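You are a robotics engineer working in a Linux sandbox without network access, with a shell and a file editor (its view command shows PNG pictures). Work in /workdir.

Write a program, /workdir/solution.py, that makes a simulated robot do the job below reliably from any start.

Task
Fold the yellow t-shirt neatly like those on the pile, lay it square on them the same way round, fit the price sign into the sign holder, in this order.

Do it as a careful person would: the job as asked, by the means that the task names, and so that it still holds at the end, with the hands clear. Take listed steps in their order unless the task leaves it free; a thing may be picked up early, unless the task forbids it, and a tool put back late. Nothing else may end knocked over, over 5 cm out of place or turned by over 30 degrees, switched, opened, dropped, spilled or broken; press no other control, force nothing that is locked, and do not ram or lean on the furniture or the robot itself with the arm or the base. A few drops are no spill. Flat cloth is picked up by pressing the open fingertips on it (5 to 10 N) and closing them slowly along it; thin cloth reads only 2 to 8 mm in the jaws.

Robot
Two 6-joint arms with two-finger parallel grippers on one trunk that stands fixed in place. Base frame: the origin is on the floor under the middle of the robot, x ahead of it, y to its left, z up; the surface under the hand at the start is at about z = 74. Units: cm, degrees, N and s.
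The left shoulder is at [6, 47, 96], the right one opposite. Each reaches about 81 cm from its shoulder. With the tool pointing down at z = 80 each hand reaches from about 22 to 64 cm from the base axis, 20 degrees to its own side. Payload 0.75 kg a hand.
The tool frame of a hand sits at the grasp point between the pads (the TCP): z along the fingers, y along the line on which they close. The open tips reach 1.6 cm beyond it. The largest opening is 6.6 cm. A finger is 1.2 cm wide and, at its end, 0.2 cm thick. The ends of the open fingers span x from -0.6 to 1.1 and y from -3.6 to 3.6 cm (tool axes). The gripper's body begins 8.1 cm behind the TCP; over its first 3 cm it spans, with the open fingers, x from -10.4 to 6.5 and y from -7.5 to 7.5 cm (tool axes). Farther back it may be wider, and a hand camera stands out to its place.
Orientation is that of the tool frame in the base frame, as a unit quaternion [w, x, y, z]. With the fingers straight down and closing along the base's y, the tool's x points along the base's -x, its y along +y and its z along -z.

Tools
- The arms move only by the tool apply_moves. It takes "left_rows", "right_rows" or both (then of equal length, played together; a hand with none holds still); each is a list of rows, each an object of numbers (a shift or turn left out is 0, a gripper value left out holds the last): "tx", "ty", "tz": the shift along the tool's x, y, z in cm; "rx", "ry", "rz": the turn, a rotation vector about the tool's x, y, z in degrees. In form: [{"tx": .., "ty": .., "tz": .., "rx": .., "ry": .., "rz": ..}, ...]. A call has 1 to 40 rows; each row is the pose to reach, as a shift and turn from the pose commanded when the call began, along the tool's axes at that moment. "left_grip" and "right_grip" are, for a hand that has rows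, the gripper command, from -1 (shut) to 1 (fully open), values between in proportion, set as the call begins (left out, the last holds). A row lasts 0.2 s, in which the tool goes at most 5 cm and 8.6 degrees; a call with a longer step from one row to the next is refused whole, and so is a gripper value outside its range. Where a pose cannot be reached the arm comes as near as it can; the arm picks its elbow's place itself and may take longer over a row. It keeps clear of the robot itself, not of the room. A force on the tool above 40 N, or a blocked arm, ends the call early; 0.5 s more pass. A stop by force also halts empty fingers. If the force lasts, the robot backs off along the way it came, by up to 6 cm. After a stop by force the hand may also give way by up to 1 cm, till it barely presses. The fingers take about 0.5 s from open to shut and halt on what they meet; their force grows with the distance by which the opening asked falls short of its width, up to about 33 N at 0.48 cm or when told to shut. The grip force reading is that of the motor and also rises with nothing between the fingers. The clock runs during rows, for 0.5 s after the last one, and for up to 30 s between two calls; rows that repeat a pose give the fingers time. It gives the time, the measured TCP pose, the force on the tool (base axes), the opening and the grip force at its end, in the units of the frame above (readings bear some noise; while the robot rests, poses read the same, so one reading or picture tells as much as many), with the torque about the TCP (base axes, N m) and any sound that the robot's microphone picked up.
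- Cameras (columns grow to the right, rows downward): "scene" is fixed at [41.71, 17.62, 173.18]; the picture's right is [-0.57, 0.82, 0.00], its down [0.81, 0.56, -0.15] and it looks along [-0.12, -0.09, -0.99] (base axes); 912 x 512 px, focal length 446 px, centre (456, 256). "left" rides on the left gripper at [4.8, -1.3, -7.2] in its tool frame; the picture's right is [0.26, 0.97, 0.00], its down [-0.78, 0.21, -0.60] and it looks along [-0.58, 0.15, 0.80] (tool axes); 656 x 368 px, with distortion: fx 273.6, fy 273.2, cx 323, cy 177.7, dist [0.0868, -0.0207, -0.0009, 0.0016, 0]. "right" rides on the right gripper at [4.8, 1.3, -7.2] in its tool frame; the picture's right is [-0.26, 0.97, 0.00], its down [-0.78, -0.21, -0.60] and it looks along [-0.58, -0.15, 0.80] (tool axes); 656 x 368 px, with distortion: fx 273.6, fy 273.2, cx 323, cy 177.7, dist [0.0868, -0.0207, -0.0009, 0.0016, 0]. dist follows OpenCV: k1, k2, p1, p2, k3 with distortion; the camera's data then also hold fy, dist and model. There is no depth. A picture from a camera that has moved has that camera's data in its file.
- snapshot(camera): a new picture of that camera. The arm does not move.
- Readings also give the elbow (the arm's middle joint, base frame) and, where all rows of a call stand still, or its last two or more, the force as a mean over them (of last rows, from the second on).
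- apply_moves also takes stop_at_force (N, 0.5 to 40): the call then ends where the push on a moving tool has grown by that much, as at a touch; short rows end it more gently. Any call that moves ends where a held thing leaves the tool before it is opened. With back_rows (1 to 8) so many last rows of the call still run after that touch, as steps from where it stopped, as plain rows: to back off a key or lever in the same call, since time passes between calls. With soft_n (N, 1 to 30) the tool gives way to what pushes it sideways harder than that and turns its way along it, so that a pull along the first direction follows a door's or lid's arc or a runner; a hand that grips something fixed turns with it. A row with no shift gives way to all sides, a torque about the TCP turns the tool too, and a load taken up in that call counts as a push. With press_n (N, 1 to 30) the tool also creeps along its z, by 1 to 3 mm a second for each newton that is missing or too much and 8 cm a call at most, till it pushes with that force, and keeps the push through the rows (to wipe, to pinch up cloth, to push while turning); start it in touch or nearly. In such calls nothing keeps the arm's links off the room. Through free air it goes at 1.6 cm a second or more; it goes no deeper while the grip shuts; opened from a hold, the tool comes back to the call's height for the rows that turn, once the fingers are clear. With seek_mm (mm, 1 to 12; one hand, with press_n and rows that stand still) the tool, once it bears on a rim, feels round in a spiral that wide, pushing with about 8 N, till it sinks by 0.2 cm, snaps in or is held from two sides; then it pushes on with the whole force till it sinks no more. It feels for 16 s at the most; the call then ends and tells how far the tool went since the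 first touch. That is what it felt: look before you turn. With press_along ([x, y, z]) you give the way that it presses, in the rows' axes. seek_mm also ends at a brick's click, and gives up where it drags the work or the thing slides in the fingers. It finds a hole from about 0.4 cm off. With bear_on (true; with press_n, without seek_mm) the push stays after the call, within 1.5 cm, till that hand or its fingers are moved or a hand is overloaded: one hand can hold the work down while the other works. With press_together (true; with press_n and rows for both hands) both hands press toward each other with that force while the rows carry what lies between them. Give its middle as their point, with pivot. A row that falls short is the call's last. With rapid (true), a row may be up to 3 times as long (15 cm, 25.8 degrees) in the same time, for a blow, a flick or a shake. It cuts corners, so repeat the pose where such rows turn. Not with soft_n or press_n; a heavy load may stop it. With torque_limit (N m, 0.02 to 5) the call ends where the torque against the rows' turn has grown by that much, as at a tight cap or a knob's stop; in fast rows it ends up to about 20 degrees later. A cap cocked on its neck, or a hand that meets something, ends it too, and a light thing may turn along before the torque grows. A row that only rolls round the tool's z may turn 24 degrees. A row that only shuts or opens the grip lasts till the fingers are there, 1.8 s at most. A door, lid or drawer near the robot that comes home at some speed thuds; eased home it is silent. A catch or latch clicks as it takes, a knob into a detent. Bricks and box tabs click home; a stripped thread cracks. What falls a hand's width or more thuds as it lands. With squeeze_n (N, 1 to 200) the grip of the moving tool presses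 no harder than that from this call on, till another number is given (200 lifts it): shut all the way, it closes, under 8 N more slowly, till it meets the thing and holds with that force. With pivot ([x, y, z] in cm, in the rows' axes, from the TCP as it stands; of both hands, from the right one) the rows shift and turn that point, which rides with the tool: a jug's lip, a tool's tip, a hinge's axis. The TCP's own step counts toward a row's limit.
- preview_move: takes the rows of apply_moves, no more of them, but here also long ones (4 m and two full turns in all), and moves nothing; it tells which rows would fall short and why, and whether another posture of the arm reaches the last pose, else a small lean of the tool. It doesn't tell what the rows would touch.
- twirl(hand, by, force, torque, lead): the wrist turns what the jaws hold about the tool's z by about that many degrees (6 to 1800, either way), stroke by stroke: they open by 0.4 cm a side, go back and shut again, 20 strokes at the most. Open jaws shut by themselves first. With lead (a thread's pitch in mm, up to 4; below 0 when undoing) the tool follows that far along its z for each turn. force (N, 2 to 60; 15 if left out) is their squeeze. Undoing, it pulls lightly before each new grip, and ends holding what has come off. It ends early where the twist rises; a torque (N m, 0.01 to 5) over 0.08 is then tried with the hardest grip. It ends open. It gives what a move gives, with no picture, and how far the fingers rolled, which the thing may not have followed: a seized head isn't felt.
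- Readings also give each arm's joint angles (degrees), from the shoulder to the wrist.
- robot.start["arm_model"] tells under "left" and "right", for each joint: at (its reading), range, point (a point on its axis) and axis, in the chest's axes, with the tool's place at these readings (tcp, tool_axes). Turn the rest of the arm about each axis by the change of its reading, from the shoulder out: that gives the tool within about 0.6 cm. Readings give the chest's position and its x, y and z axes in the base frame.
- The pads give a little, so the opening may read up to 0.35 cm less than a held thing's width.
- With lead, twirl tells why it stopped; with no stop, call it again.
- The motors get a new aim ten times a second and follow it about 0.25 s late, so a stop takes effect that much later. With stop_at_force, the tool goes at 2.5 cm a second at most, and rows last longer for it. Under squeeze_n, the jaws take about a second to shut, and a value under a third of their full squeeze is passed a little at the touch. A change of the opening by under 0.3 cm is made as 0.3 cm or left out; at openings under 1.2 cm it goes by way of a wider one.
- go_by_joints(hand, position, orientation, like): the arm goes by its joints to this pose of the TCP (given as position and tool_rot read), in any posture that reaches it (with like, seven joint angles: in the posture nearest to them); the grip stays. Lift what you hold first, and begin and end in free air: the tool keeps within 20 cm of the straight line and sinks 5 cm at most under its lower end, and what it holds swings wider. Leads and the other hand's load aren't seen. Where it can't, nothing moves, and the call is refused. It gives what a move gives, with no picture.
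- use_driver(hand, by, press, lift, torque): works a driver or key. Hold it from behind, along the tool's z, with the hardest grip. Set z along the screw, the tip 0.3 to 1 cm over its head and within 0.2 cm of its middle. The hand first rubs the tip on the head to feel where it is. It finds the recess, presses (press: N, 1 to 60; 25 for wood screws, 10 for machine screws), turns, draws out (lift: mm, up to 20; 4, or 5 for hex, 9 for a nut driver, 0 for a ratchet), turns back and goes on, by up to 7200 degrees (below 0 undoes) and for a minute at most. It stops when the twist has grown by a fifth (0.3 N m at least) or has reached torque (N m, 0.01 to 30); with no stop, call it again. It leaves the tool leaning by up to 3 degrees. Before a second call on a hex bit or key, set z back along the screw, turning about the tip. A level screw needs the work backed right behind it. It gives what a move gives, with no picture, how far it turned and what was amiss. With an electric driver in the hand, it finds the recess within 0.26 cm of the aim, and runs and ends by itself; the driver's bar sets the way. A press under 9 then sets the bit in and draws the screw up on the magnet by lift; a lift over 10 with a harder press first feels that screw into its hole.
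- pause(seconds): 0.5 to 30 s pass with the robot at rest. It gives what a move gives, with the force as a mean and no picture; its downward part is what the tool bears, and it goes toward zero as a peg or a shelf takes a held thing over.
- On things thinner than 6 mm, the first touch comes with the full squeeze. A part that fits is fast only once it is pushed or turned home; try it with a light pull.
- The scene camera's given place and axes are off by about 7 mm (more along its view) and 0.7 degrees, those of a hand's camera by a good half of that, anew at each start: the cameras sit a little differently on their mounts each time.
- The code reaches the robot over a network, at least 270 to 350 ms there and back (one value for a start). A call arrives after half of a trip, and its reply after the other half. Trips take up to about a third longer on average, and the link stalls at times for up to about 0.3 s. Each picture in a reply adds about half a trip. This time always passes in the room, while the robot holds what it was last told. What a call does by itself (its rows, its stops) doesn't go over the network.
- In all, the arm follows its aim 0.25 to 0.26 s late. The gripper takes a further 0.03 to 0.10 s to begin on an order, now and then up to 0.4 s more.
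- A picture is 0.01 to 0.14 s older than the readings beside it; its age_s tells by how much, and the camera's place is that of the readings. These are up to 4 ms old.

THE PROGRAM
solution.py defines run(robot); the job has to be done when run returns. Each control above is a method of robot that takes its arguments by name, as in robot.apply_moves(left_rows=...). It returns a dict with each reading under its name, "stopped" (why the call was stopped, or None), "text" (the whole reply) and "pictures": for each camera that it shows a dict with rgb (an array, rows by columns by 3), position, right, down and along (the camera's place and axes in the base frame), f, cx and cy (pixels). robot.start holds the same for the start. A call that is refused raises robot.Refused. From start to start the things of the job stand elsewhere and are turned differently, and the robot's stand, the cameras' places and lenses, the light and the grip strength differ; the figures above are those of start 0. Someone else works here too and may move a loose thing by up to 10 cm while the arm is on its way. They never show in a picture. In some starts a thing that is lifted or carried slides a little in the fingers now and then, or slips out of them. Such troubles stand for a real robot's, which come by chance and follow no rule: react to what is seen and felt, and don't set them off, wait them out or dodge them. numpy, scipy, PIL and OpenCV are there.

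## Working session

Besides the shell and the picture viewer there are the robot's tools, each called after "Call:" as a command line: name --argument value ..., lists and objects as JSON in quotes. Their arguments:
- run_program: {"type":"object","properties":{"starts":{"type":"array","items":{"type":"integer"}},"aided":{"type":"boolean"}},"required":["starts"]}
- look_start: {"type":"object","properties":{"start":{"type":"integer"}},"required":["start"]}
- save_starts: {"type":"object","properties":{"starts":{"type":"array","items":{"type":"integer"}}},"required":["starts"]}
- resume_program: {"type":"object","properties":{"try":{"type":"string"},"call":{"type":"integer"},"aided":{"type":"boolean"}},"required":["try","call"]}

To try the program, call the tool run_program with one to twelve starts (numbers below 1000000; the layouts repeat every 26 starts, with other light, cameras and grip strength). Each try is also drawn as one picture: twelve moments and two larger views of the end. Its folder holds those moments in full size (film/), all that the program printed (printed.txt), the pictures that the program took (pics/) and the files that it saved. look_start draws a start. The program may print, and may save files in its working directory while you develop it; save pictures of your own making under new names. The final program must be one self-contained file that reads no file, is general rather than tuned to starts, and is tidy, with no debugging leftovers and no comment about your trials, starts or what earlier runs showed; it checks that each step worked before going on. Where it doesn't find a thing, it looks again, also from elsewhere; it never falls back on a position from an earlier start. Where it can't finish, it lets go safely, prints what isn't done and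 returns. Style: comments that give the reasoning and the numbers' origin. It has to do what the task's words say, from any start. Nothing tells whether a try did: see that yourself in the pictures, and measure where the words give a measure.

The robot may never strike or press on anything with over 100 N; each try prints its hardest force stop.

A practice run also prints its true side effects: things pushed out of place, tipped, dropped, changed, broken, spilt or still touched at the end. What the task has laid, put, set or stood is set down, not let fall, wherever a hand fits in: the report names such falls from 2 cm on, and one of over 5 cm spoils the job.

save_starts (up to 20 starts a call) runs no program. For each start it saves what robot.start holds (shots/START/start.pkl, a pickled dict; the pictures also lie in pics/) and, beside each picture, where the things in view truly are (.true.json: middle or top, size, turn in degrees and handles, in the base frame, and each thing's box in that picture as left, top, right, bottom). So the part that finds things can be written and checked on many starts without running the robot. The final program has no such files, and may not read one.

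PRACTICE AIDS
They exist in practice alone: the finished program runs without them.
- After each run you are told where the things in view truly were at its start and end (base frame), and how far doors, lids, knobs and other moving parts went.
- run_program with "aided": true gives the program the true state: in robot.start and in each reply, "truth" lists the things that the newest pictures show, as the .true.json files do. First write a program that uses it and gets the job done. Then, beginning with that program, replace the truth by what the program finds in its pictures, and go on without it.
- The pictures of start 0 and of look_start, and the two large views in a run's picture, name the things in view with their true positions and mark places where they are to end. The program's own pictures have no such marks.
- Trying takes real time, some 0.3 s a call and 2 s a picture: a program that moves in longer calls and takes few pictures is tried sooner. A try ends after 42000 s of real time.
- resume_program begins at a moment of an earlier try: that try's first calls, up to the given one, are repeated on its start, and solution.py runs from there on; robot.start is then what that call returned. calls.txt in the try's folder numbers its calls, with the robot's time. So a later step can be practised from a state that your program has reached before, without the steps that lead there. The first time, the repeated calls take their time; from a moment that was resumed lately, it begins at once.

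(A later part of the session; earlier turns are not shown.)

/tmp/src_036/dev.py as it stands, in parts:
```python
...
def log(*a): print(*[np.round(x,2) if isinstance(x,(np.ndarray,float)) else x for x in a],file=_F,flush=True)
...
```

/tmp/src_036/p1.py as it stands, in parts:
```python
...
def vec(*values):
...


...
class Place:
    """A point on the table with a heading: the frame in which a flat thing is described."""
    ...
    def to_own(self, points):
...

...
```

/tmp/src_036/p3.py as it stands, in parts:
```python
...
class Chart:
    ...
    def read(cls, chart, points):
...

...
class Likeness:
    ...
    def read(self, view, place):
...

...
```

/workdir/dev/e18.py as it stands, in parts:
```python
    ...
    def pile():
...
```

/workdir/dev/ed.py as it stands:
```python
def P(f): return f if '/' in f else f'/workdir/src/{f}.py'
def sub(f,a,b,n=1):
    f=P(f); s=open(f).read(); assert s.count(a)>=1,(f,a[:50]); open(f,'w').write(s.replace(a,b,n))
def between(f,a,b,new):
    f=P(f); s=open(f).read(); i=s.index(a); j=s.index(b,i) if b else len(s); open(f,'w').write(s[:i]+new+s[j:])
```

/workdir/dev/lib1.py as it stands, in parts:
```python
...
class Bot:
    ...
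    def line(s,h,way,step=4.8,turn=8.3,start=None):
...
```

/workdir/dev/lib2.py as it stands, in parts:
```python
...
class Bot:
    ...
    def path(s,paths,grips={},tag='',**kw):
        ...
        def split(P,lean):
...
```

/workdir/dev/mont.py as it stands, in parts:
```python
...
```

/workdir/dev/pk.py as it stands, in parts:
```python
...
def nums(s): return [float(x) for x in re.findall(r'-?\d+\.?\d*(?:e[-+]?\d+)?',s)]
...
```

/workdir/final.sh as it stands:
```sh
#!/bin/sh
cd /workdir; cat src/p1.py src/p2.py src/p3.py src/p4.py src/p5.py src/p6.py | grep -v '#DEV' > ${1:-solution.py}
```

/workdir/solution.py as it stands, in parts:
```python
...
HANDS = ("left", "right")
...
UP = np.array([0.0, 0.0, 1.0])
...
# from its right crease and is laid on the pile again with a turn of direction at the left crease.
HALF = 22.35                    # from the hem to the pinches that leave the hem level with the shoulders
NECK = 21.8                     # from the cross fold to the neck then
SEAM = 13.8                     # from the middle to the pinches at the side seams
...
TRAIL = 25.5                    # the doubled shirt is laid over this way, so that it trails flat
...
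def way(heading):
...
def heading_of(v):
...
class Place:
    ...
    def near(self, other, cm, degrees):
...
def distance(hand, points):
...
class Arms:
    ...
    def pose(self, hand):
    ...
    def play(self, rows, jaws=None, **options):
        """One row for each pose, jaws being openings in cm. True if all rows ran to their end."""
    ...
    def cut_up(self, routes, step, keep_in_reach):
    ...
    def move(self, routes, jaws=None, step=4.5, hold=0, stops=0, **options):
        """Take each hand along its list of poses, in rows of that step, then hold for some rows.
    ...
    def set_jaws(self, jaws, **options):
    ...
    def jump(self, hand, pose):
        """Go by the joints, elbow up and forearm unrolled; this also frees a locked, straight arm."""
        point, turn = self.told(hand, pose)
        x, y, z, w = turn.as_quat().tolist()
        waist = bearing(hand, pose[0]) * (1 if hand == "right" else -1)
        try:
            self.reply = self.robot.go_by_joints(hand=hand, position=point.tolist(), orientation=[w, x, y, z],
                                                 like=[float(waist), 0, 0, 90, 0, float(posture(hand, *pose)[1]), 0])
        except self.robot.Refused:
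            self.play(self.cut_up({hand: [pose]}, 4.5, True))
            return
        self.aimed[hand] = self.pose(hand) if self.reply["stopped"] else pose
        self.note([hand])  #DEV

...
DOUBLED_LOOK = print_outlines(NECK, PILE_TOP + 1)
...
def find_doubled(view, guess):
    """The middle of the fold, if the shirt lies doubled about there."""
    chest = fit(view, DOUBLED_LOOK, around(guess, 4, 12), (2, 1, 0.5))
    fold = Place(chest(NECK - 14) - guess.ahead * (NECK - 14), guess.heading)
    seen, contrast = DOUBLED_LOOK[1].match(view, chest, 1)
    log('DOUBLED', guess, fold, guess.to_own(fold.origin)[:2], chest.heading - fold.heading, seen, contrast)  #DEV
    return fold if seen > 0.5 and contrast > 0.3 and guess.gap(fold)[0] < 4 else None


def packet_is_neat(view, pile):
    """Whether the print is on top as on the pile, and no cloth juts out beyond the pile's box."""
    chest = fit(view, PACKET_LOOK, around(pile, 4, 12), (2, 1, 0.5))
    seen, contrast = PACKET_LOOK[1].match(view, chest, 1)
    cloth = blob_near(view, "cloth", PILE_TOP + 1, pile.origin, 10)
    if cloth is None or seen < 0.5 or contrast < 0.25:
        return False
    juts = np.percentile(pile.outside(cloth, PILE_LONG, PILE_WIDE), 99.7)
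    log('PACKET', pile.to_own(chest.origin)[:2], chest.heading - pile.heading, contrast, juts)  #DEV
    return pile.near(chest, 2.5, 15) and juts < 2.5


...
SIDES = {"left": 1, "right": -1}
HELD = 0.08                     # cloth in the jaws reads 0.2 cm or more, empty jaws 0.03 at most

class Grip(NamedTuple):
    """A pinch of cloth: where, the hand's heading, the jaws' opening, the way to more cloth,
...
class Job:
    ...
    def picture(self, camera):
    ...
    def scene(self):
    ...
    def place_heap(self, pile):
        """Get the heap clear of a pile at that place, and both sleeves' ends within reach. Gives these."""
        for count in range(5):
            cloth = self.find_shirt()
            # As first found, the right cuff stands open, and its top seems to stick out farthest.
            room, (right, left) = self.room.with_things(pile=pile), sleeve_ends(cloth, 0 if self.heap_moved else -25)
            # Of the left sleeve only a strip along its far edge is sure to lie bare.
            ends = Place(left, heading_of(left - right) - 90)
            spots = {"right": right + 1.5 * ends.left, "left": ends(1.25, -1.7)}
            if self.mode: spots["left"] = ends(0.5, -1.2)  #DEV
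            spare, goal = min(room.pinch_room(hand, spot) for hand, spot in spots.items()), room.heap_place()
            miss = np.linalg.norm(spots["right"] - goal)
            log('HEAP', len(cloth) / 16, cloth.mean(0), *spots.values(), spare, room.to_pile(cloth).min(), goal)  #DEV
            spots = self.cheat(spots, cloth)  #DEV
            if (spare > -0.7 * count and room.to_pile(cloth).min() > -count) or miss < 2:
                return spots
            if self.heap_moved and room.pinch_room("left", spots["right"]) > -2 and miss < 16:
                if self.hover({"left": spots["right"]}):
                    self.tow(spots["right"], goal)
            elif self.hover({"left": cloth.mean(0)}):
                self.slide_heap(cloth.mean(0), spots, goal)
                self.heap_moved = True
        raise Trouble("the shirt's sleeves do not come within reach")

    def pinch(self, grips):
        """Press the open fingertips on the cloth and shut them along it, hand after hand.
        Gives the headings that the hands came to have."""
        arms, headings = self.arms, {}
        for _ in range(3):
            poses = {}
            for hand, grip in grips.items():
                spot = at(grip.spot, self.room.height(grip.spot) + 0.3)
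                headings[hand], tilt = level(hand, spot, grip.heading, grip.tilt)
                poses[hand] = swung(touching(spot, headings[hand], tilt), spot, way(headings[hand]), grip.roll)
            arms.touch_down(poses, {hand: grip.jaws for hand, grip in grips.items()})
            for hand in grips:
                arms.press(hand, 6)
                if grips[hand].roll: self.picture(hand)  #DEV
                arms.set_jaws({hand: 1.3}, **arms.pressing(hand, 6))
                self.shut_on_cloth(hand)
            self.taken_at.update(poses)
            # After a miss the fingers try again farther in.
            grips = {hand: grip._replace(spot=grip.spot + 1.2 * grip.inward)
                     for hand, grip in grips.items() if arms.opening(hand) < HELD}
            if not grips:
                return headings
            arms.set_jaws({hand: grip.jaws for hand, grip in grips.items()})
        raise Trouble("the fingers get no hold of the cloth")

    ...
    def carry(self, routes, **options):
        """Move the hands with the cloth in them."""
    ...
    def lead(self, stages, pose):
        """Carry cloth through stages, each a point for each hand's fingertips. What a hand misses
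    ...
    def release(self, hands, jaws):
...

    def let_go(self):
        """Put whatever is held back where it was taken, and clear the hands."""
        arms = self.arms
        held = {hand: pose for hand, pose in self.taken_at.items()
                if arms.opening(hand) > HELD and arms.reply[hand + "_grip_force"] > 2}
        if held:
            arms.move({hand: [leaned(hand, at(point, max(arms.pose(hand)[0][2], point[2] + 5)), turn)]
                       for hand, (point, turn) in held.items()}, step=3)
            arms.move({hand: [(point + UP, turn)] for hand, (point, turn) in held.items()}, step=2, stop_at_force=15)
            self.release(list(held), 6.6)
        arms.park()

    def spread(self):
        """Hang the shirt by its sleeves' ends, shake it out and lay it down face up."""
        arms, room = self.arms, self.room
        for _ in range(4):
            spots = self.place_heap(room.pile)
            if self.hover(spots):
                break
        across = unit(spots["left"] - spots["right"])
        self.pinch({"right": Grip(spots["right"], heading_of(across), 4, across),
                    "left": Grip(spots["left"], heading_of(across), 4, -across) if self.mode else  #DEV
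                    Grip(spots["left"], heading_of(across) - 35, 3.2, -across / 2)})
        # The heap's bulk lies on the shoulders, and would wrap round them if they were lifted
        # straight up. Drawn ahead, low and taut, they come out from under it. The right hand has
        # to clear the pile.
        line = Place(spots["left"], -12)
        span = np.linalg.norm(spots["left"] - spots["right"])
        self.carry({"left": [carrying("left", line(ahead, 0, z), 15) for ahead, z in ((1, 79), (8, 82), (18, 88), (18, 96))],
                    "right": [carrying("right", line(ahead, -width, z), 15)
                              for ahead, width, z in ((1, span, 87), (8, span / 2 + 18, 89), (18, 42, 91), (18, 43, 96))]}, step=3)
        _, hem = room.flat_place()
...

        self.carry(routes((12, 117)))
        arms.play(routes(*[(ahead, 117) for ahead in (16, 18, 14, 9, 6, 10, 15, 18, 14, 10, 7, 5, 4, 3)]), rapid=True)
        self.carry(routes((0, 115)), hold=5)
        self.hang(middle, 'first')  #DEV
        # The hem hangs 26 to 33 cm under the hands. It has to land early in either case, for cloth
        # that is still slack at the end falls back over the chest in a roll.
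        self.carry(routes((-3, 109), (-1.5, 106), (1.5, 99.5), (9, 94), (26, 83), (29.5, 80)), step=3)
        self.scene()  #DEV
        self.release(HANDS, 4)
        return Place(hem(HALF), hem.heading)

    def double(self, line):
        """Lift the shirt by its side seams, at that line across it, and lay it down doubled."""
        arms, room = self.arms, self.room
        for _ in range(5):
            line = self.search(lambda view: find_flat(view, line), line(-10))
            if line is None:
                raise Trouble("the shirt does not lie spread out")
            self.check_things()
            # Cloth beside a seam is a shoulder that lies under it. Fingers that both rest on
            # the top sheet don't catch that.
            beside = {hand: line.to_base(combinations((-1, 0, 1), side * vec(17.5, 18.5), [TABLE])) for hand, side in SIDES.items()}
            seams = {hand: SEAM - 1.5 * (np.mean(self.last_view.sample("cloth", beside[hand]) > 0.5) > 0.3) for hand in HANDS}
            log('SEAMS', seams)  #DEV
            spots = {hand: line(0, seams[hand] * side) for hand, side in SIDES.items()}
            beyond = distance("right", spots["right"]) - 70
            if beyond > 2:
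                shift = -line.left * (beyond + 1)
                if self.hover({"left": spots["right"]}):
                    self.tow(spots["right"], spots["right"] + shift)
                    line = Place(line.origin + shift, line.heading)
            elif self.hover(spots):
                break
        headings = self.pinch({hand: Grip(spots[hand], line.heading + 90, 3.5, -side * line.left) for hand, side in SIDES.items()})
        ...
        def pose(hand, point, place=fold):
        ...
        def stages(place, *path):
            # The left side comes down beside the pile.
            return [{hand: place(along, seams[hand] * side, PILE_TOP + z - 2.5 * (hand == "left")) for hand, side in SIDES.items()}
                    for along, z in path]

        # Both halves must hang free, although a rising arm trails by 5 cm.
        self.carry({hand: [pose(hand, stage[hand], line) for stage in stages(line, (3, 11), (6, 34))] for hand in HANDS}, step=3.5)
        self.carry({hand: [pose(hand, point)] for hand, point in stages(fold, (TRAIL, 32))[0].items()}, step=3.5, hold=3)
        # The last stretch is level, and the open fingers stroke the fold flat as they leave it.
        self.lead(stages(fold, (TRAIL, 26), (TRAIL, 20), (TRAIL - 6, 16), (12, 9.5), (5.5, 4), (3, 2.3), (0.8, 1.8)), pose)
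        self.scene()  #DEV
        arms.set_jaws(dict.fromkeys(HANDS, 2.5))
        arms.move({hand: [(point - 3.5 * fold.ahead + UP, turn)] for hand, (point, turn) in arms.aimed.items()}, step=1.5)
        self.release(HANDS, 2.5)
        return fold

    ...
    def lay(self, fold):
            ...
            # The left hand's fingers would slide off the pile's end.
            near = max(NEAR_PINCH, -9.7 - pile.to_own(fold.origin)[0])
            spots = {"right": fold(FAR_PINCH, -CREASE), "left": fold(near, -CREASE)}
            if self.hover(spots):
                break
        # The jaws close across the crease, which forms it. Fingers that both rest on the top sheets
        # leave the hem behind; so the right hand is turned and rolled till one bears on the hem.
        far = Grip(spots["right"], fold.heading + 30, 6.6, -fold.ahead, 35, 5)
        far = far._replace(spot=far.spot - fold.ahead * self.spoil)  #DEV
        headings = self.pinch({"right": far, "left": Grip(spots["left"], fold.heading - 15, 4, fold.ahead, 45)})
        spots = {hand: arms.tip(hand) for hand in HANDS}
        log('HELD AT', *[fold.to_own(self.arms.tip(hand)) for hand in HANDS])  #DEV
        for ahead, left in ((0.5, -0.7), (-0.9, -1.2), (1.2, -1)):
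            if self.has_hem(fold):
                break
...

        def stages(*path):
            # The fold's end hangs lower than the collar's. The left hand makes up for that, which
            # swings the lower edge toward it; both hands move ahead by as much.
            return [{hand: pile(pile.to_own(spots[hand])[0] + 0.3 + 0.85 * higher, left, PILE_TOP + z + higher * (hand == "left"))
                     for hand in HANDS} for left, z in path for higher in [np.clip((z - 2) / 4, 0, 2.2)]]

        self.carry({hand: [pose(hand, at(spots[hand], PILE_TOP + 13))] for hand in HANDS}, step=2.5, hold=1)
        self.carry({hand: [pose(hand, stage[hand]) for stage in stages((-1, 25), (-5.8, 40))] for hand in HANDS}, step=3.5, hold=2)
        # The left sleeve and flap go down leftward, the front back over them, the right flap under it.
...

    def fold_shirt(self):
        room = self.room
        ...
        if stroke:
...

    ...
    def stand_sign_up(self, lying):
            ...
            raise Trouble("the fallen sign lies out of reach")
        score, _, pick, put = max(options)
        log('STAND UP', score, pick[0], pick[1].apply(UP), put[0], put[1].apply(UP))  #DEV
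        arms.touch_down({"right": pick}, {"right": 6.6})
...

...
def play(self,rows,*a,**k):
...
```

View /workdir/view/b.jpg

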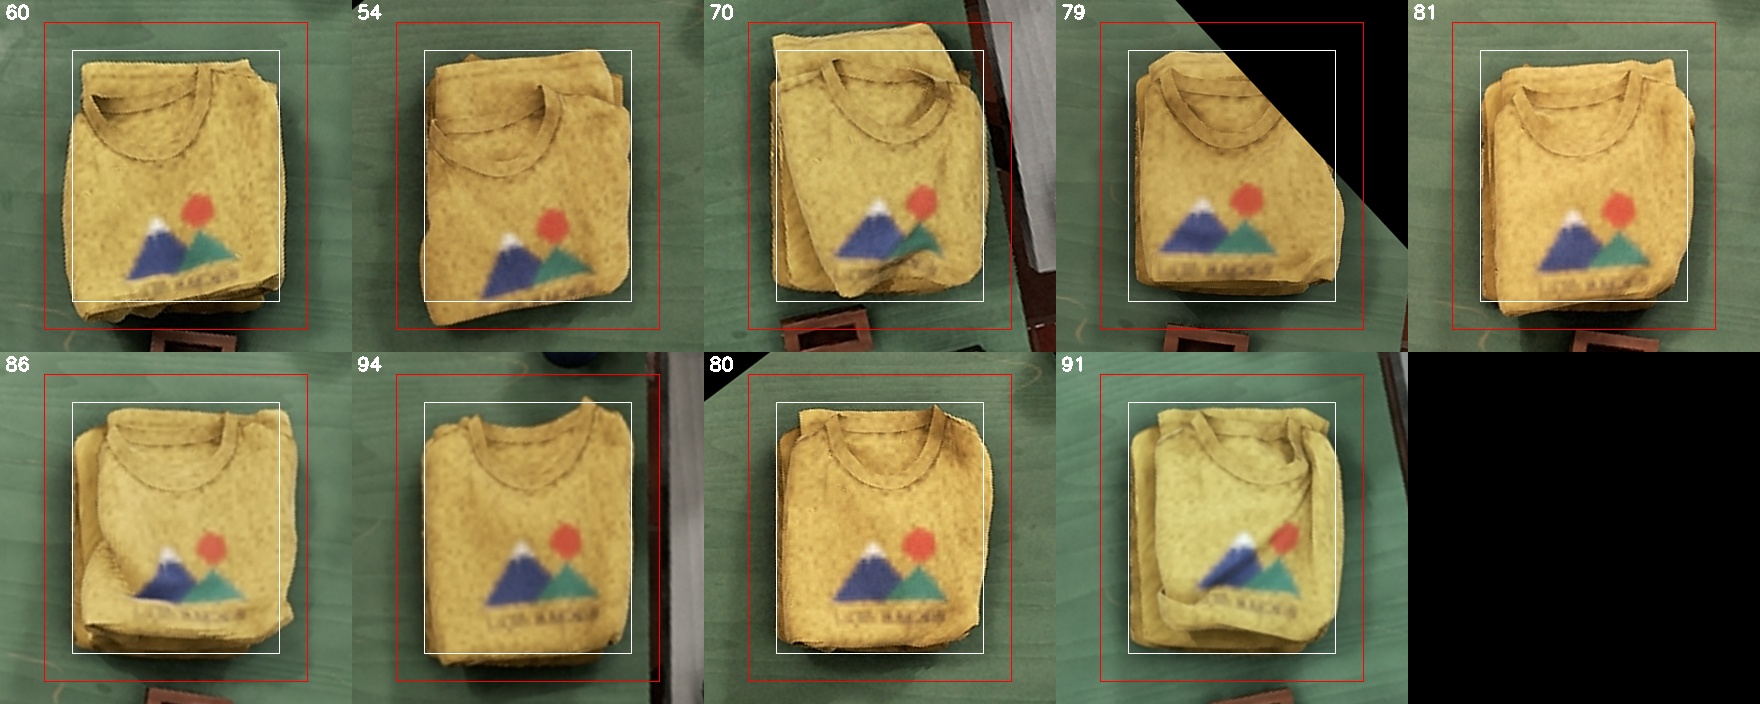

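View /workdir/view/a.jpg

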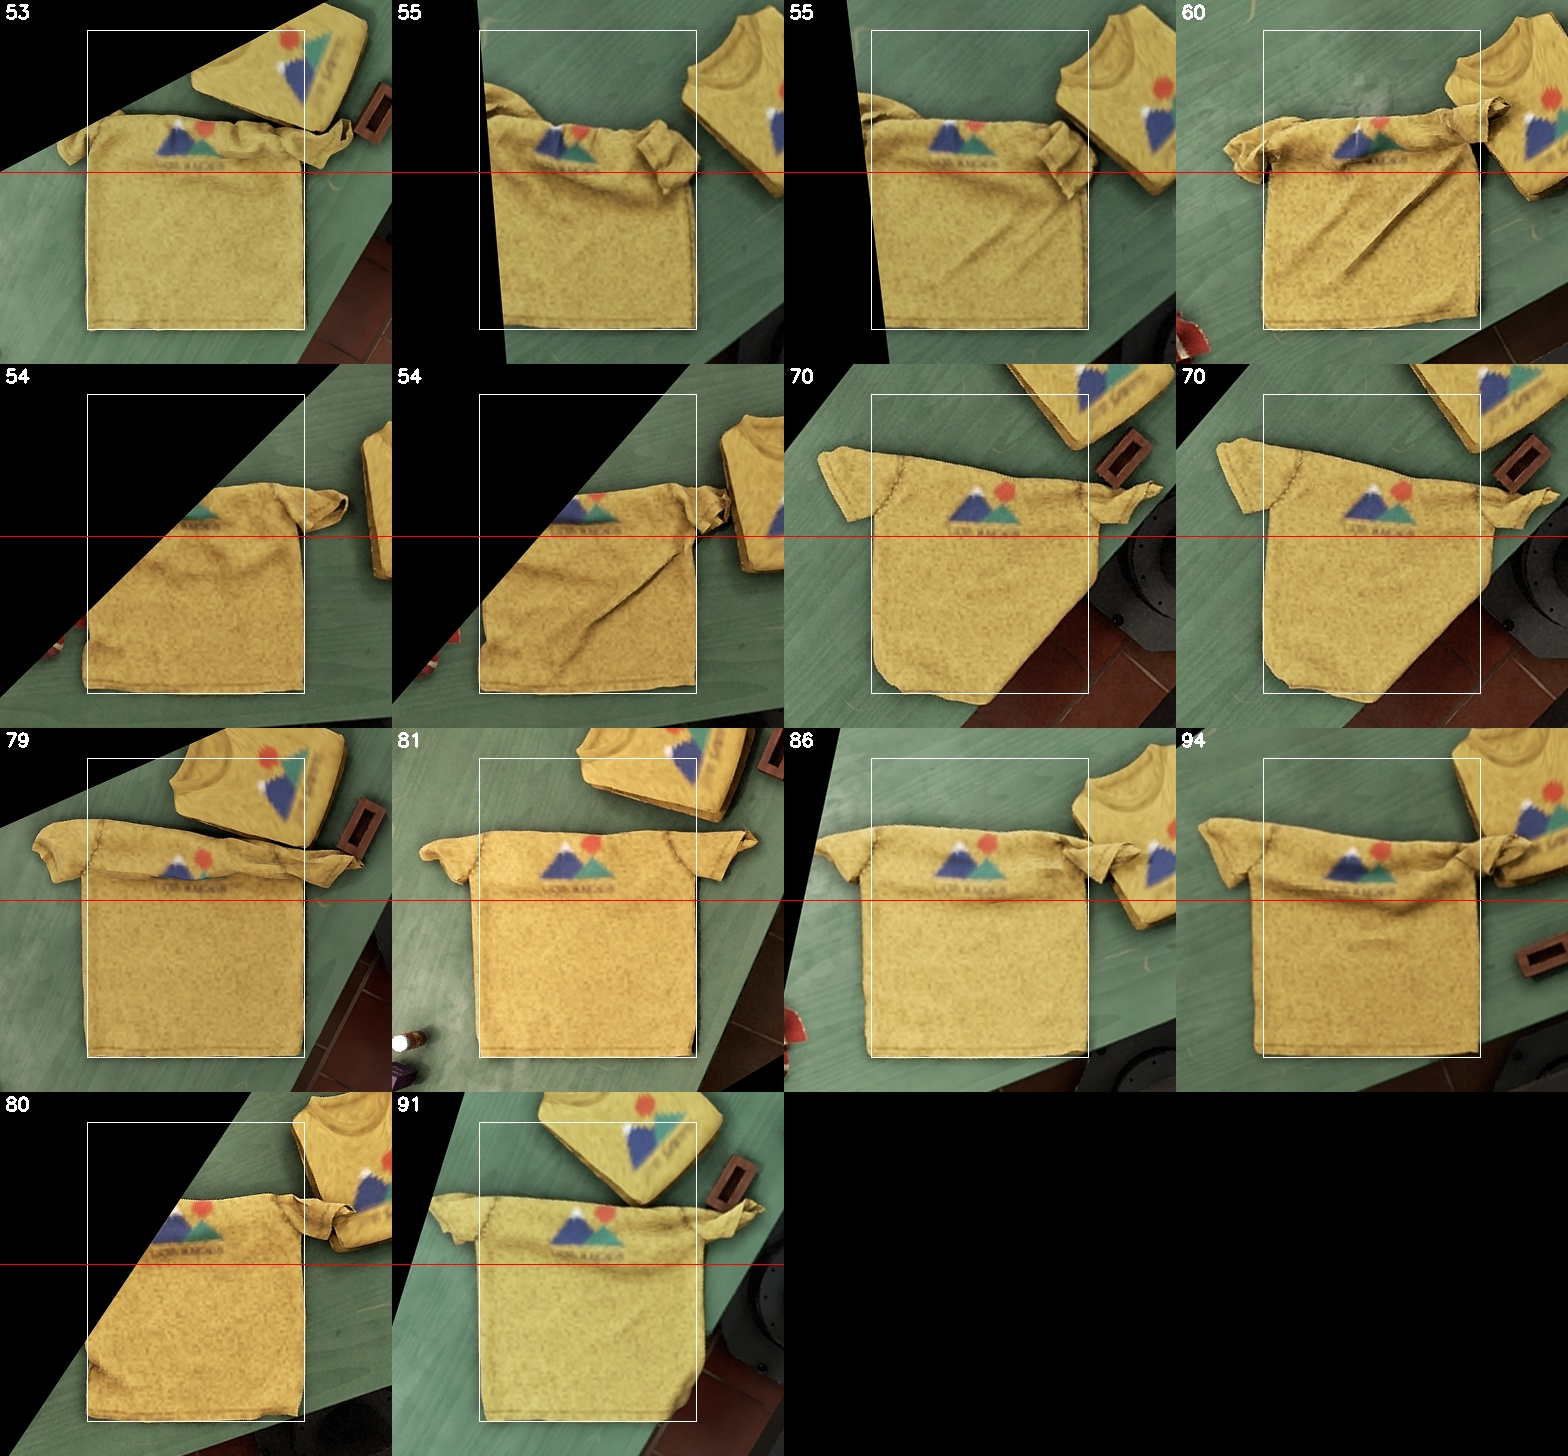

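```bash
cd /workdir; cat > dev/cf.py <<'EOF'
"""cf.py runs: seam pinch positions vs fold offset"""
import sys; sys.path.insert(0,'/workdir/dev')
from pk import *
for run in sys.argv[1:]:
  for d in sorted(glob.glob(f'/workdir/runs/{run}_start*')):
    L=open(d+'/log.txt').read().split('\n')
    j=next((k for k,l in enumerate(L) if l.startswith('DOUBLED PLAN')),None)
    if j is None: continue
    i=max(k for k in range(j) if L[k].startswith('FLAT (')); q=nums(L[i]); P=Place(vec(q[3],q[4],0),q[5])
    t=np.array(nums([l for l in L[:i] if "'own'" in l][-1].split("'own'")[1])[:15]).reshape(5,3); o=P.to_own(t)
    D=nums(next(l for l in L if l.startswith('DOUBLED ('))); F=Place(vec(*D[:2],0),D[2]); k=next(k for k,l in enumerate(L) if l.startswith('DOUBLED ('))
    t2=F.to_own(np.array(nums([l for l in L[:k] if "'own'" in l][-1].split("'own'")[1])[:15]).reshape(5,3))
    out=[]
    for h in 'lr':
        ps=[nums(m) for l in L[i:j] if ' pinch ' in l or 'shut_on' in l for m in re.findall(r'(?:\] |\| )'+h+r' \[([^\]]*)\]',l)]
        p=P.to_own(np.array(ps)); out.append('%s n%d a %.1f>%.1f z%.1f'%(h,len(ps),p[1,0],p[-1,0],p[-1,2]))
    print(run,d[-2:],'hem %.1f %.1f neck %.1f tips %.0f %.0f'%(o[0,0],o[1,0],o[4,0],o[3,0],o[2,0]),'foot',q[9] if len(q)>9 else None,'|',*out,'| off %.1f rot %.0f'%(D[6],D[8]),'hemL %.1f hemR %.1f neck %.1f'%(t2[0,0],t2[1,0],t2[4,0]))
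EOF
python3 dev/cf.py 035 036; sed -n 14,19p runs/036_start68/calls.txt; grep -n -A3 "^\[12 park" runs/035_start68/log.txt | cut -c1-220
```

```text
035 53 hem -0.5 1.5 neck 24.2 tips 27 32 foot 24.38 | l n7 a 22.3>22.8 z75.6 r n5 a 21.8>21.6 z76.0 | off -2.5 rot 3 hemL 17.7 hemR 19.0 neck 17.9
035 55 hem 1.2 0.8 neck 21.7 tips 28 31 foot 26.15 | l n7 a 21.8>22.4 z76.0 r n7 a 22.2>22.0 z75.9 | off -0.6 rot -5 hemL 17.2 hemR 21.4 neck 20.0
035 61 hem 0.3 0.5 neck 27.5 tips 30 29 foot 26.07 | l n7 a 22.5>22.9 z76.2 r n7 a 23.2>22.8 z75.8 | off -2.2 rot 5 hemL 18.9 hemR 20.7 neck 18.9
035 64 hem 0.3 0.5 neck 24.4 tips 29 27 foot 26.52 | l n7 a 22.2>22.5 z75.9 r n7 a 22.3>22.6 z75.8 | off -2.0 rot 3 hemL 16.6 hemR 20.3 neck 19.2
035 65 hem 0.9 0.5 neck 25.5 tips 30 30 foot 25.88 | l n7 a 22.1>22.4 z75.9 r n7 a 22.2>22.0 z76.1 | off -1.6 rot -5 hemL 18.9 hemR 21.1 neck 19.7
035 66 hem 0.6 0.4 neck 34.3 tips 30 29 foot None | l n7 a 22.3>22.8 z76.2 r n7 a 23.2>23.1 z75.6 | off -0.1 rot -2 hemL 19.2 hemR 20.8 neck 21.1
035 68 hem 1.2 1.0 neck 22.8 tips 27 28 foot 26.42 | l n7 a 22.4>22.8 z76.0 r n7 a 22.8>22.7 z76.1 | off -1.5 rot 3 hemL 20.4 hemR 20.5 neck 14.9
035 70 hem -0.1 5.9 neck 22.5 tips 33 31 foot 26.21 | l n7 a 22.4>22.7 z75.8 r n7 a 22.2>21.7 z75.9 | off -0.8 rot -3 hemL 20.2 hemR 20.5 neck 19.6
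035 71 hem 1.2 1.0 neck 25.1 tips 30 30 foot 26.78 | l n7 a 22.3>22.6 z75.8 r n5 a 22.5>22.6 z76.2 | off -0.5 rot 2 hemL 16.6 hemR 20.4 neck 21.0
035 73 hem 1.1 0.3 neck 22.9 tips 29 29 foot 26.23 | l n7 a 22.4>22.8 z76.3 r n5 a 23.1>23.0 z75.6 | off -0.5 rot 3 hemL 18.4 hemR 20.3 neck 20.3
035 77 hem 0.2 0.2 neck 25.6 tips 29 28 foot 25.45 | l n7 a 21.2>21.6 z75.6 r n7 a 22.5>22.1 z75.6 | off -1.3 rot 6 hemL 18.6 hemR 20.4 neck 19.3
036 53 hem -1.0 -0.9 neck 23.6 tips 30 28 foot 25.37 | l n5 a 22.6>23.0 z75.8 r n5 a 21.7>21.4 z76.1 | off -3.9 rot -9 hemL 17.5 hemR 20.8 neck 7.2
036 54 hem 1.0 1.4 neck 16.9 tips 20 28 foot 24.7 | l n11 a 22.4>22.8 z75.9 r n5 a 22.5>22.5 z77.1 | off -2.7 rot -4 hemL 21.6 hemR 21.8 neck 14.3
036 55 hem 0.6 -0.0 neck 23.4 tips 31 20 foot 25.67 | l n5 a 22.3>22.5 z75.8 r n7 a 21.9>22.3 z76.2 | off -1.3 rot -11 hemL 17.0 hemR 23.0 neck 16.3
036 60 hem -0.8 1.2 neck 20.0 tips 25 30 foot 24.78 | l n7 a 22.0>22.6 z75.8 r n7 a 22.5>22.6 z76.3 | off -2.3 rot 7 hemL 20.4 hemR 20.0 neck 18.5
036 70 hem 3.0 5.4 neck 24.3 tips 35 28 foot 24.76 | l n5 a 22.4>22.7 z75.8 r n7 a 22.0>21.7 z75.9 | off -1.9 rot -9 hemL 21.2 hemR 22.2 neck 20.1
036 79 hem -0.7 -0.2 neck 25.5 tips 30 28 foot 25.71 | l n7 a 22.3>22.9 z75.8 r n7 a 22.1>21.8 z76.0 | off -3.4 rot 3 hemL 19.6 hemR 21.3 neck 17.4
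036 80 hem 1.1 1.1 neck 23.9 tips 30 29 foot 25.86 | l n7 a 22.3>22.7 z75.8 r n13 a 22.3>22.3 z76.4 | off -1.3 rot 1 hemL 18.6 hemR 18.3 neck 21.1
036 81 hem 0.1 -0.0 neck 22.9 tips 30 31 foot 25.85 | l n7 a 22.4>22.6 z76.0 r n7 a 22.3>22.0 z75.9 | off -2.8 rot 6 hemL 18.5 hemR 21.8 neck 18.9
036 86 hem 0.3 0.5 neck 26.1 tips 30 28 foot 26.03 | l n5 a 22.1>22.5 z75.7 r n7 a 22.2>22.4 z76.4 | off -0.7 rot 5 hemL 20.6 hemR 20.4 neck 19.9
036 91 hem 0.5 2.5 neck 25.5 tips 30 31 foot 25.71 | l n7 a 22.3>22.7 z76.0 r n5 a 22.6>22.3 z76.2 | off -1.5 rot -4 hemL 20.1 hemR 21.4 neck 20.0
036 94 hem 1.5 0.9 neck 23.2 tips 33 28 foot 25.39 | l n5 a 22.1>22.5 z75.8 r n7 a 22.8>23.0 z76.4 | off -0.5 rot 2 hemL 20.0 hemR 20.4 neck 20.7
14 25.2 s apply_moves
15 28.9 s go_by_joints
13:[12 park t=19.6 w=17] l [43.9 20.3 94. ] e[-0.1 -0.1 -2. ] F[ 1  0 -2] o0.0 g25.3 q[139   0 -57   0] | r [43.7  0.4 93.2] e[-0.3 -0.1 -2.9] F[ 2  1 -2] o0.0 g26.0 q[107   0 -41   0] 
14-[13 park t=23.6 w=20] l [ 32.3  62.  108.7] e[ 0.3  0.1 -1.3] F[ 1  1 -2] o0.0 g25.9 q[95  0 96  0] 
15-[14 park t=27.2 w=22] r [ 32.6 -61.3 108.8] e[ 0.3  0.  -1.2] F[ 1  0 -3] o0.0 g25.7 q[95  4 96  0] 
16-  snap 15 scene ('own', [[49.6, 30.0, 74.2], [55.8, 33.7, 74.2], [64.6, 25.2, 74.1], [49.5, 39.1, 74.1]], [65.2, 33.5, 74.5], 84.4)
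```

```bash
cd /workdir && python3 dev/pk.py 036 "86 91 79 81 80" "^DOUBLED \(;^HEM;^   REL" 8 3
```

```text
(no output)
```

View /workdir/view/a.jpg

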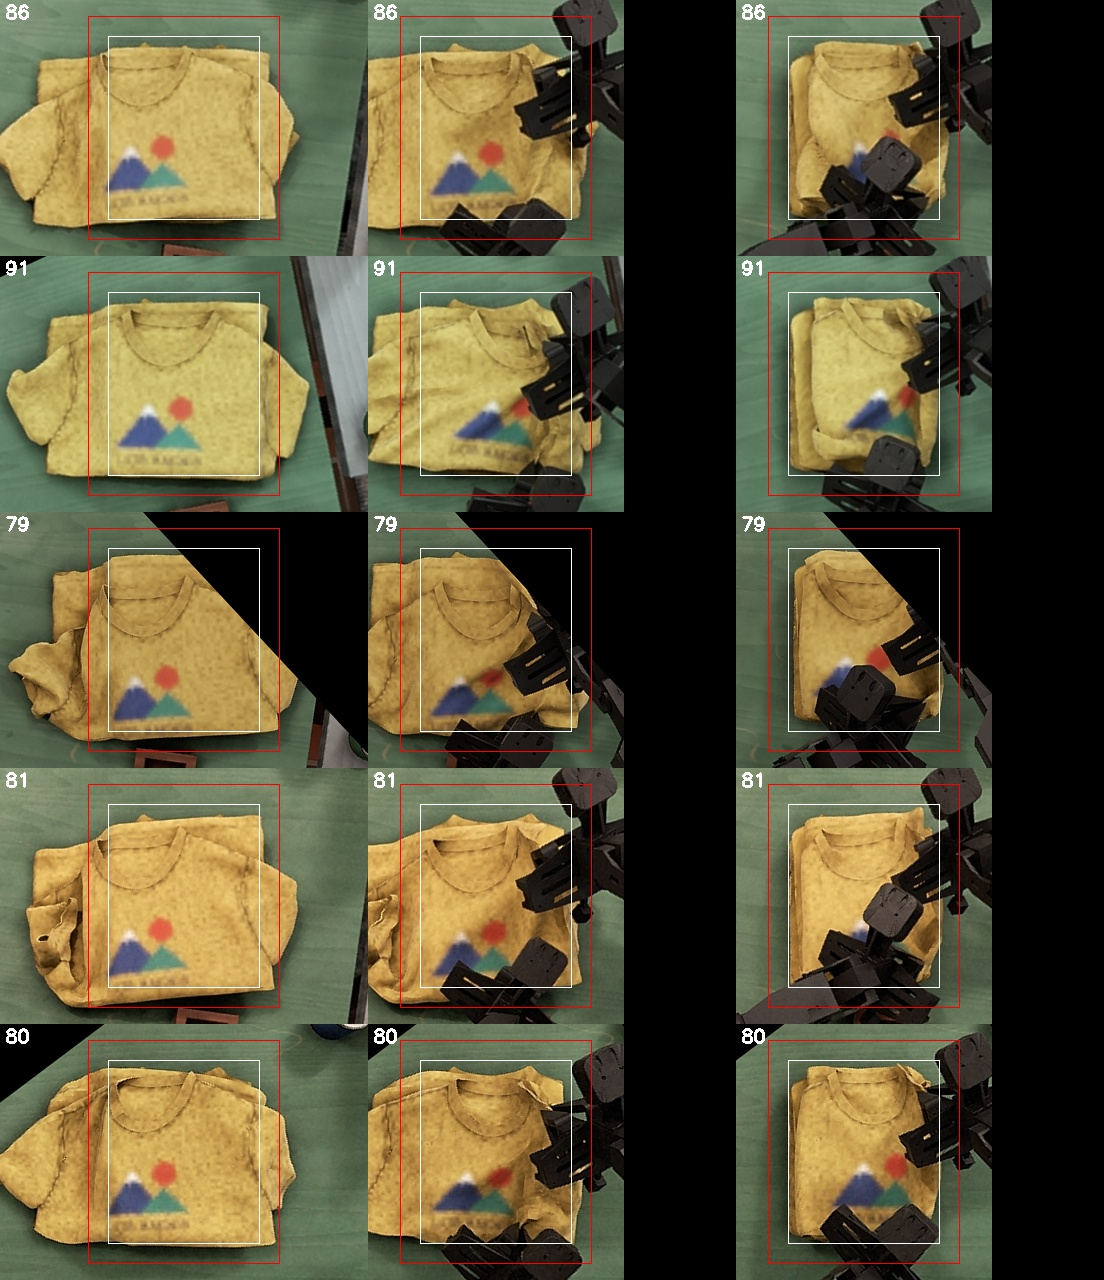

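```bash
cd /workdir && grep -B2 -A1 "stopped" runs/036_start79/log.txt | cut -c1-300; cat > /tmp/e.py <<'EOF'
import sys; sys.path.insert(0,'/workdir/dev')
from ed import *
between('p5','''            # Of the left sleeve only a strip''','''            spare, goal = min(''','''            # A fold of the heap lies on the left sleeve, from 2 cm behind its end on.
            ends = Place(left, heading_of(left - right) - 90)
            spots = {"right": right + 1.5 * ends.left, "left": ends(0.5, -1.2)}
''')
between('p5','''        self.pinch({"right": Grip(spots["right"], heading_of(across), 4, across),''','''        # The heap's bulk lies''','''        self.pinch({hand: Grip(spots[hand], heading_of(across), 4, -0.6 * side * across) for hand, side in SIDES.items()})
''')
between('p5','''            # Cloth beside a seam is''','''            beyond = distance(''','''            # The left hand creeps ahead by 0.5 cm as it presses.
            spots = {"left": line(-0.5, SEAM), "right": line(0, -SEAM)}
''')
sub('p5','seams[hand] * side','SEAM * side')
sub('p1','HALF = 22.35 ','HALF = 22.2  ')
sub('p5','''pile.to_own(spots[hand])[0] + 0.3 + 0.85 * higher''','''pile.to_own(spots[hand])[0] + 0.6 * higher''')
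sub('p5','''swings the lower edge toward it; both hands move ahead by as much.''','''swings the lower edge toward it; so both hands keep ahead while they are high.''')
between('p5','''        self.carry({hand: [pose(hand, stage[hand]) for stage in stages((-1, 25)''','''    def fold_shirt''','''        self.carry({hand: [pose(hand, stage[hand]) for stage in stages((-1, 25), (-5.4, 40))] for hand in HANDS}, step=3.5, hold=2)
        # The left sleeve and flap go down leftward, the front back over them, the right flap under it.
        self.lead(stages((-5.4, 36), (-5.4, 31.5), (-2.2, 27), (2.1, 22.7), (6.6, 18.2), (10.6, 13.2), (10.6, 13.2),
                         (7.9, 12), (3.9, 9.5), (-2.8, 4.8), (-5.3, 2.9), (-5.3, 2.9)), pose)
        self.leave_fold(-pile.left)

''')
between('p5','''        # The last stretch is level, and the open''','''        return fold
''','''        self.lead(stages(fold, (TRAIL, 26), (TRAIL, 20), (TRAIL - 6, 16), (12, 9.5), (5.5, 4), (3, 2.3), (0.8, 1.8)), pose)
        self.leave_fold(-fold.ahead)
''')
sub('p5','''    def let_go(self):''','''    def leave_fold(self, outward):
        """Let go of a fold so that the open fingers stroke it flat as they leave it."""
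        arms = self.arms
        arms.set_jaws(dict.fromkeys(HANDS, 2.5))
        arms.move({hand: [(point + 3.5 * outward + 0.9 * UP, turn)] for hand, (point, turn) in arms.aimed.items()}, step=1.5)
        self.release(HANDS, 2.5)

    def let_go(self):''')
sub('p5','''        self.scene()  #DEV
        self.release(HANDS, 4)''','''        self.release(HANDS, 4)''')
sub('p5','''                if grips[hand].roll: self.picture(hand)  #DEV
''','')
sub('p5','''        far = far._replace(spot=far.spot - fold.ahead * self.spoil)  #DEV
''','')
sub('p2','''            self.play(self.cut_up({hand: [pose]}, 4.5, True))
''','''            self.play(self.cut_up(self.cut_up({hand: [pose]}, 4.5, True), 4.5, False))
''')
between('p3','''    fold = Place(chest(NECK - 14)''','''    seen, contrast = DOUBLED_LOOK''','''    # The fold lies about half as askew as the print.
    heading = guess.heading + 0.6 * (chest.heading - guess.heading)
    fold = Place(chest(NECK - 14) - way(heading) * (NECK - 14), heading)
''')
sub('p3','''chest.heading - fold.heading, seen''','''chest.heading - guess.heading, seen''')
sub('p3','''    return pile.near(chest, 2.5, 15) and juts < 2.5''','''    return pile.near(chest, 3.5, 15) and abs(pile.to_own(chest.origin)[1]) < 2.5 and juts < 2.5''')
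sub('p5','''HELD = 0.08                     # cloth in the jaws reads 0.2 cm or more, empty jaws 0.03 at most''','''HELD = 0.08                     # cloth in the jaws reads 0.12 cm or more, empty jaws 0.05 at most''')
sub('p6','''        score, _, pick, put = max(options)
        log('STAND UP', score, pick[0]''','''        pick, put = max(options)[2:]
        log('STAND UP', pick[0]''')
EOF
python3 /tmp/e.py; ./final.sh; grep -n -E "\blog\(|state\(|cheat|spoil|inspect|\bhang\(|note\(|\.mode|DEV" solution.py; cat > dev/lint.py <<'EOF'
import ast,sys,builtins
src=open(sys.argv[1]).read(); t=ast.parse(src)
top={n.name for n in t.body if isinstance(n,(ast.FunctionDef,ast.ClassDef))}|{x.id for n in t.body if isinstance(n,ast.Assign) for x in ast.walk(n) if isinstance(x,ast.Name) and isinstance(x.ctx,ast.Store)}|{(a.asname or a.name) for n in t.body if isinstance(n,(ast.Import,ast.ImportFrom)) for a in n.names}
used={x.id for x in ast.walk(t) if isinstance(x,ast.Name) and isinstance(x.ctx,ast.Load)}|{x.attr for x in ast.walk(t) if isinstance(x,ast.Attribute)}
print('unused top',top-used-{'run'},'unused methods',{f.name for c in t.body if isinstance(c,ast.ClassDef) for f in c.body if isinstance(f,ast.FunctionDef) and not f.name.startswith('__')}-used)
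for f in [n for n in t.body if isinstance(n,ast.FunctionDef)]+[f for c in t.body if isinstance(c,ast.ClassDef) for f in c.body if isinstance(f,ast.FunctionDef)]:
    st={x.id for x in ast.walk(f) if isinstance(x,ast.Name) and isinstance(x.ctx,ast.Store)}|{a.arg for a in ast.walk(f) if isinstance(a,ast.arg)}|{x.name for x in ast.walk(f) if isinstance(x,(ast.FunctionDef,ast.ExceptHandler)) and x is not f and x.name}
    ld={x.id for x in ast.walk(f) if isinstance(x,ast.Name) and isinstance(x.ctx,ast.Load)}
    a,b=st-ld-{'_','self','cls'},ld-st-top-set(dir(builtins))
    if a or b: print(f.name,'unused',a,'undefined',b)
print('longest',max(map(len,src.split('\n'))),'lines',src.count('\n'))
EOF
python3 dev/lint.py solution.py; cat dev/mock.py | head -60
```

```text
[65 pinch t=125.5 w=591] r [42.2 12.1 75.9] e[-0.3 -0.3 -0.2] F[-5 -9  8] o3.98 g0.7 q[ 46  35  36 -54] | l [45.6 35.6 76. ] e[-0.2  0.2 -0.2] F[-1  1  1] o4.03 g0.2 q[105  -1  43 -80] 
[66 pinch t=127.4 w=631] r [42.3 12.2 75.8] e[-0.2 -0.2 -0.2] F[-6 -9  9] o3.98 g1.3 q[ 46  35  36 -54] 
[67 pinch t=128.5 w=654] r [42.2 12.2 75.8] e[-0.  0. -0.] F[-1 -1  5] o2.24 g0.0 q[ 46  35  36 -53] ['stopped in row 1 (right hand): the force on the tool passed its limit at 40 N (the readings are from after the stop); the commanded pose is now the me']
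[68 shut_on_cloth t=130.1 w=690] r [42.1 12.3 75.8] e[-0.1  0.   0.3] F[-2 -2  1] o0.24 g33.1 q[ 46  36  36 -54] 
437:        r, g, b = np.moveaxis(np.log(rgb + 4), -1, 0)
unused top set() unused methods set()
bring_pile unused {'cost'} undefined set()
double unused {'arms'} undefined set()
longest 144 lines 1712
"""kinematic dry run of solution.py: catches code errors and over-long rows"""
import sys,os,json,pickle,runpy,copy,numpy as np
from scipy.spatial.transform import Rotation as Rot
class Refused(Exception): pass
class Mock:
    Refused=Refused
    def __init__(s,n):
        s.start=pickle.load(open(f'/workdir/shots/{n}/start.pkl','rb')); T={}
        for c in ('scene','left','right'):
            for t in json.load(open(f'/workdir/shots/{n}/pics/000_{c}.true.json'))['things']: T[(t['name'],str(t.get('centre')))]=t
        import glob; sys.path.insert(0,'/workdir/dev'); from tops import load
        for d in sorted(glob.glob(f'/workdir/runs/0[2-9][0-9]_start{n}')):
            F=sorted(glob.glob(d+'/pics/*_scene.png'))
            if int(d.split('/')[-1][:3]) in (23,24,25,26) and len(F)>1: s.start['pictures']['scene']=load(F[1])
        s.start['truth']=list(T.values()); s.st={k:v for k,v in s.start.items() if k not in('pictures','arm_model')}; s.st['text']=''
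    def apply_moves(s,**k):
        st=s.st=dict(s.st); f=3 if k.get('rapid') else 1; L=set()
        for h in('left','right'):
            if h+'_rows' not in k: continue
            rows=k[h+'_rows']; assert 1<=len(rows)<=40; L.add(len(rows))
            q=st[h+'_tool_rot']; R=Rot.from_quat([*q[1:],q[0]]); t0=np.zeros(3); r0=Rot.identity()
            for r in rows:
                t=np.array([r.get(a,0) for a in('tx','ty','tz')]); rr=Rot.from_rotvec([r.get(a,0) for a in('rx','ry','rz')],degrees=True)
                assert np.linalg.norm(t-t0)<=5*f+1e-3,('step',h,t-t0); assert np.degrees((r0.inv()*rr).magnitude())<=8.6*f+1e-3,('turn',h,np.degrees((r0.inv()*rr).magnitude()))
                t0,r0=t,rr
            st[h+'_position']=np.round(np.array(st[h+'_position'])+R.apply(t0),2).tolist(); q=(R*r0).as_quat(); st[h+'_tool_rot']=[q[3],*q[:3]]
            if h+'_grip' in k: assert -1<=k[h+'_grip']<=1; st[h+'_opening']=round(max(.8,(k[h+'_grip']+1)*3.3),2); st[h+'_grip_force']=20*(k[h+'_grip']<-.99)
        assert len(L)==1; st['clock']=round(st['clock']+L.pop()*.2+.9,1)
        return dict(st,pictures={})
    def snapshot(s,camera): return dict(s.st,pictures={camera:s.start['pictures'][camera]})
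    def go_by_joints(s,hand,position,orientation,like):
        s.st=dict(s.st); s.st[hand+'_position']=position; s.st[hand+'_tool_rot']=orientation; return dict(s.st,pictures={})
    def pause(s,seconds): return dict(s.st,pictures={})
def patch(G):
    Job,Place,fp=G['Job'],G['Place'],G['find_pile']
    G['find_flat']=lambda v,g:g; G['find_doubled']=lambda v,g:g
    G['find_pile']=lambda v,near=None: near or fp(v); G['Likeness'].find=lambda s,v,near: near; G['fit_closely']=lambda v,p,*l:(p,l[0])
    sh,fs=Job.slide_heap,Job.find_shirt
    def slide(s,m,sp,goal):
        cloth=s.find_shirt(); sh(s,m,sp,goal); r,l=sp['right'],sp['left']; s.fake=goal+Rot.from_euler('z',-100-G['heading_of'](r-l),degrees=True).apply(cloth-r)
    def find(s):
        if hasattr(s,'fake'): s.look_again(); return s.fake
        s.look_again(); return G['loose_cloth'](s.last_view,s.home)
    Job.slide_heap,Job.find_shirt=slide,find; Job.calibrate=lambda s:None; Job.disturbed=lambda s:False
if __name__=='__main__':
    os.makedirs('/tmp/mock',exist_ok=True); os.chdir('/tmp/mock')
    for n in sys.argv[1:]:
        m=Mock(int(n)); G={}; exec(compile(open('/workdir/solution.py').read(),'solution.py','exec'),G); patch(G); G['run'](m)
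        print(n,'ok',m.st['clock'],[l.strip() for l in open('log.txt') if 'REACH' in l or 'Error' in l or 'GAP' in l] if os.path.exists('log.txt') else '')
```

```bash
cd /workdir && ./final.sh && python3 dev/lint.py solution.py; wc solution.py; cat final.sh
```

```text
unused top set() unused methods set()
bring_pile unused {'cost'} undefined set()
double unused {'arms'} undefined set()
longest 144 lines 1712
 1712 11000 89993 solution.py
#!/bin/sh
cd /workdir; cat src/p1.py src/p2.py src/p3.py src/p4.py src/p5.py src/p6.py | grep -v '#DEV' > ${1:-solution.py}
```

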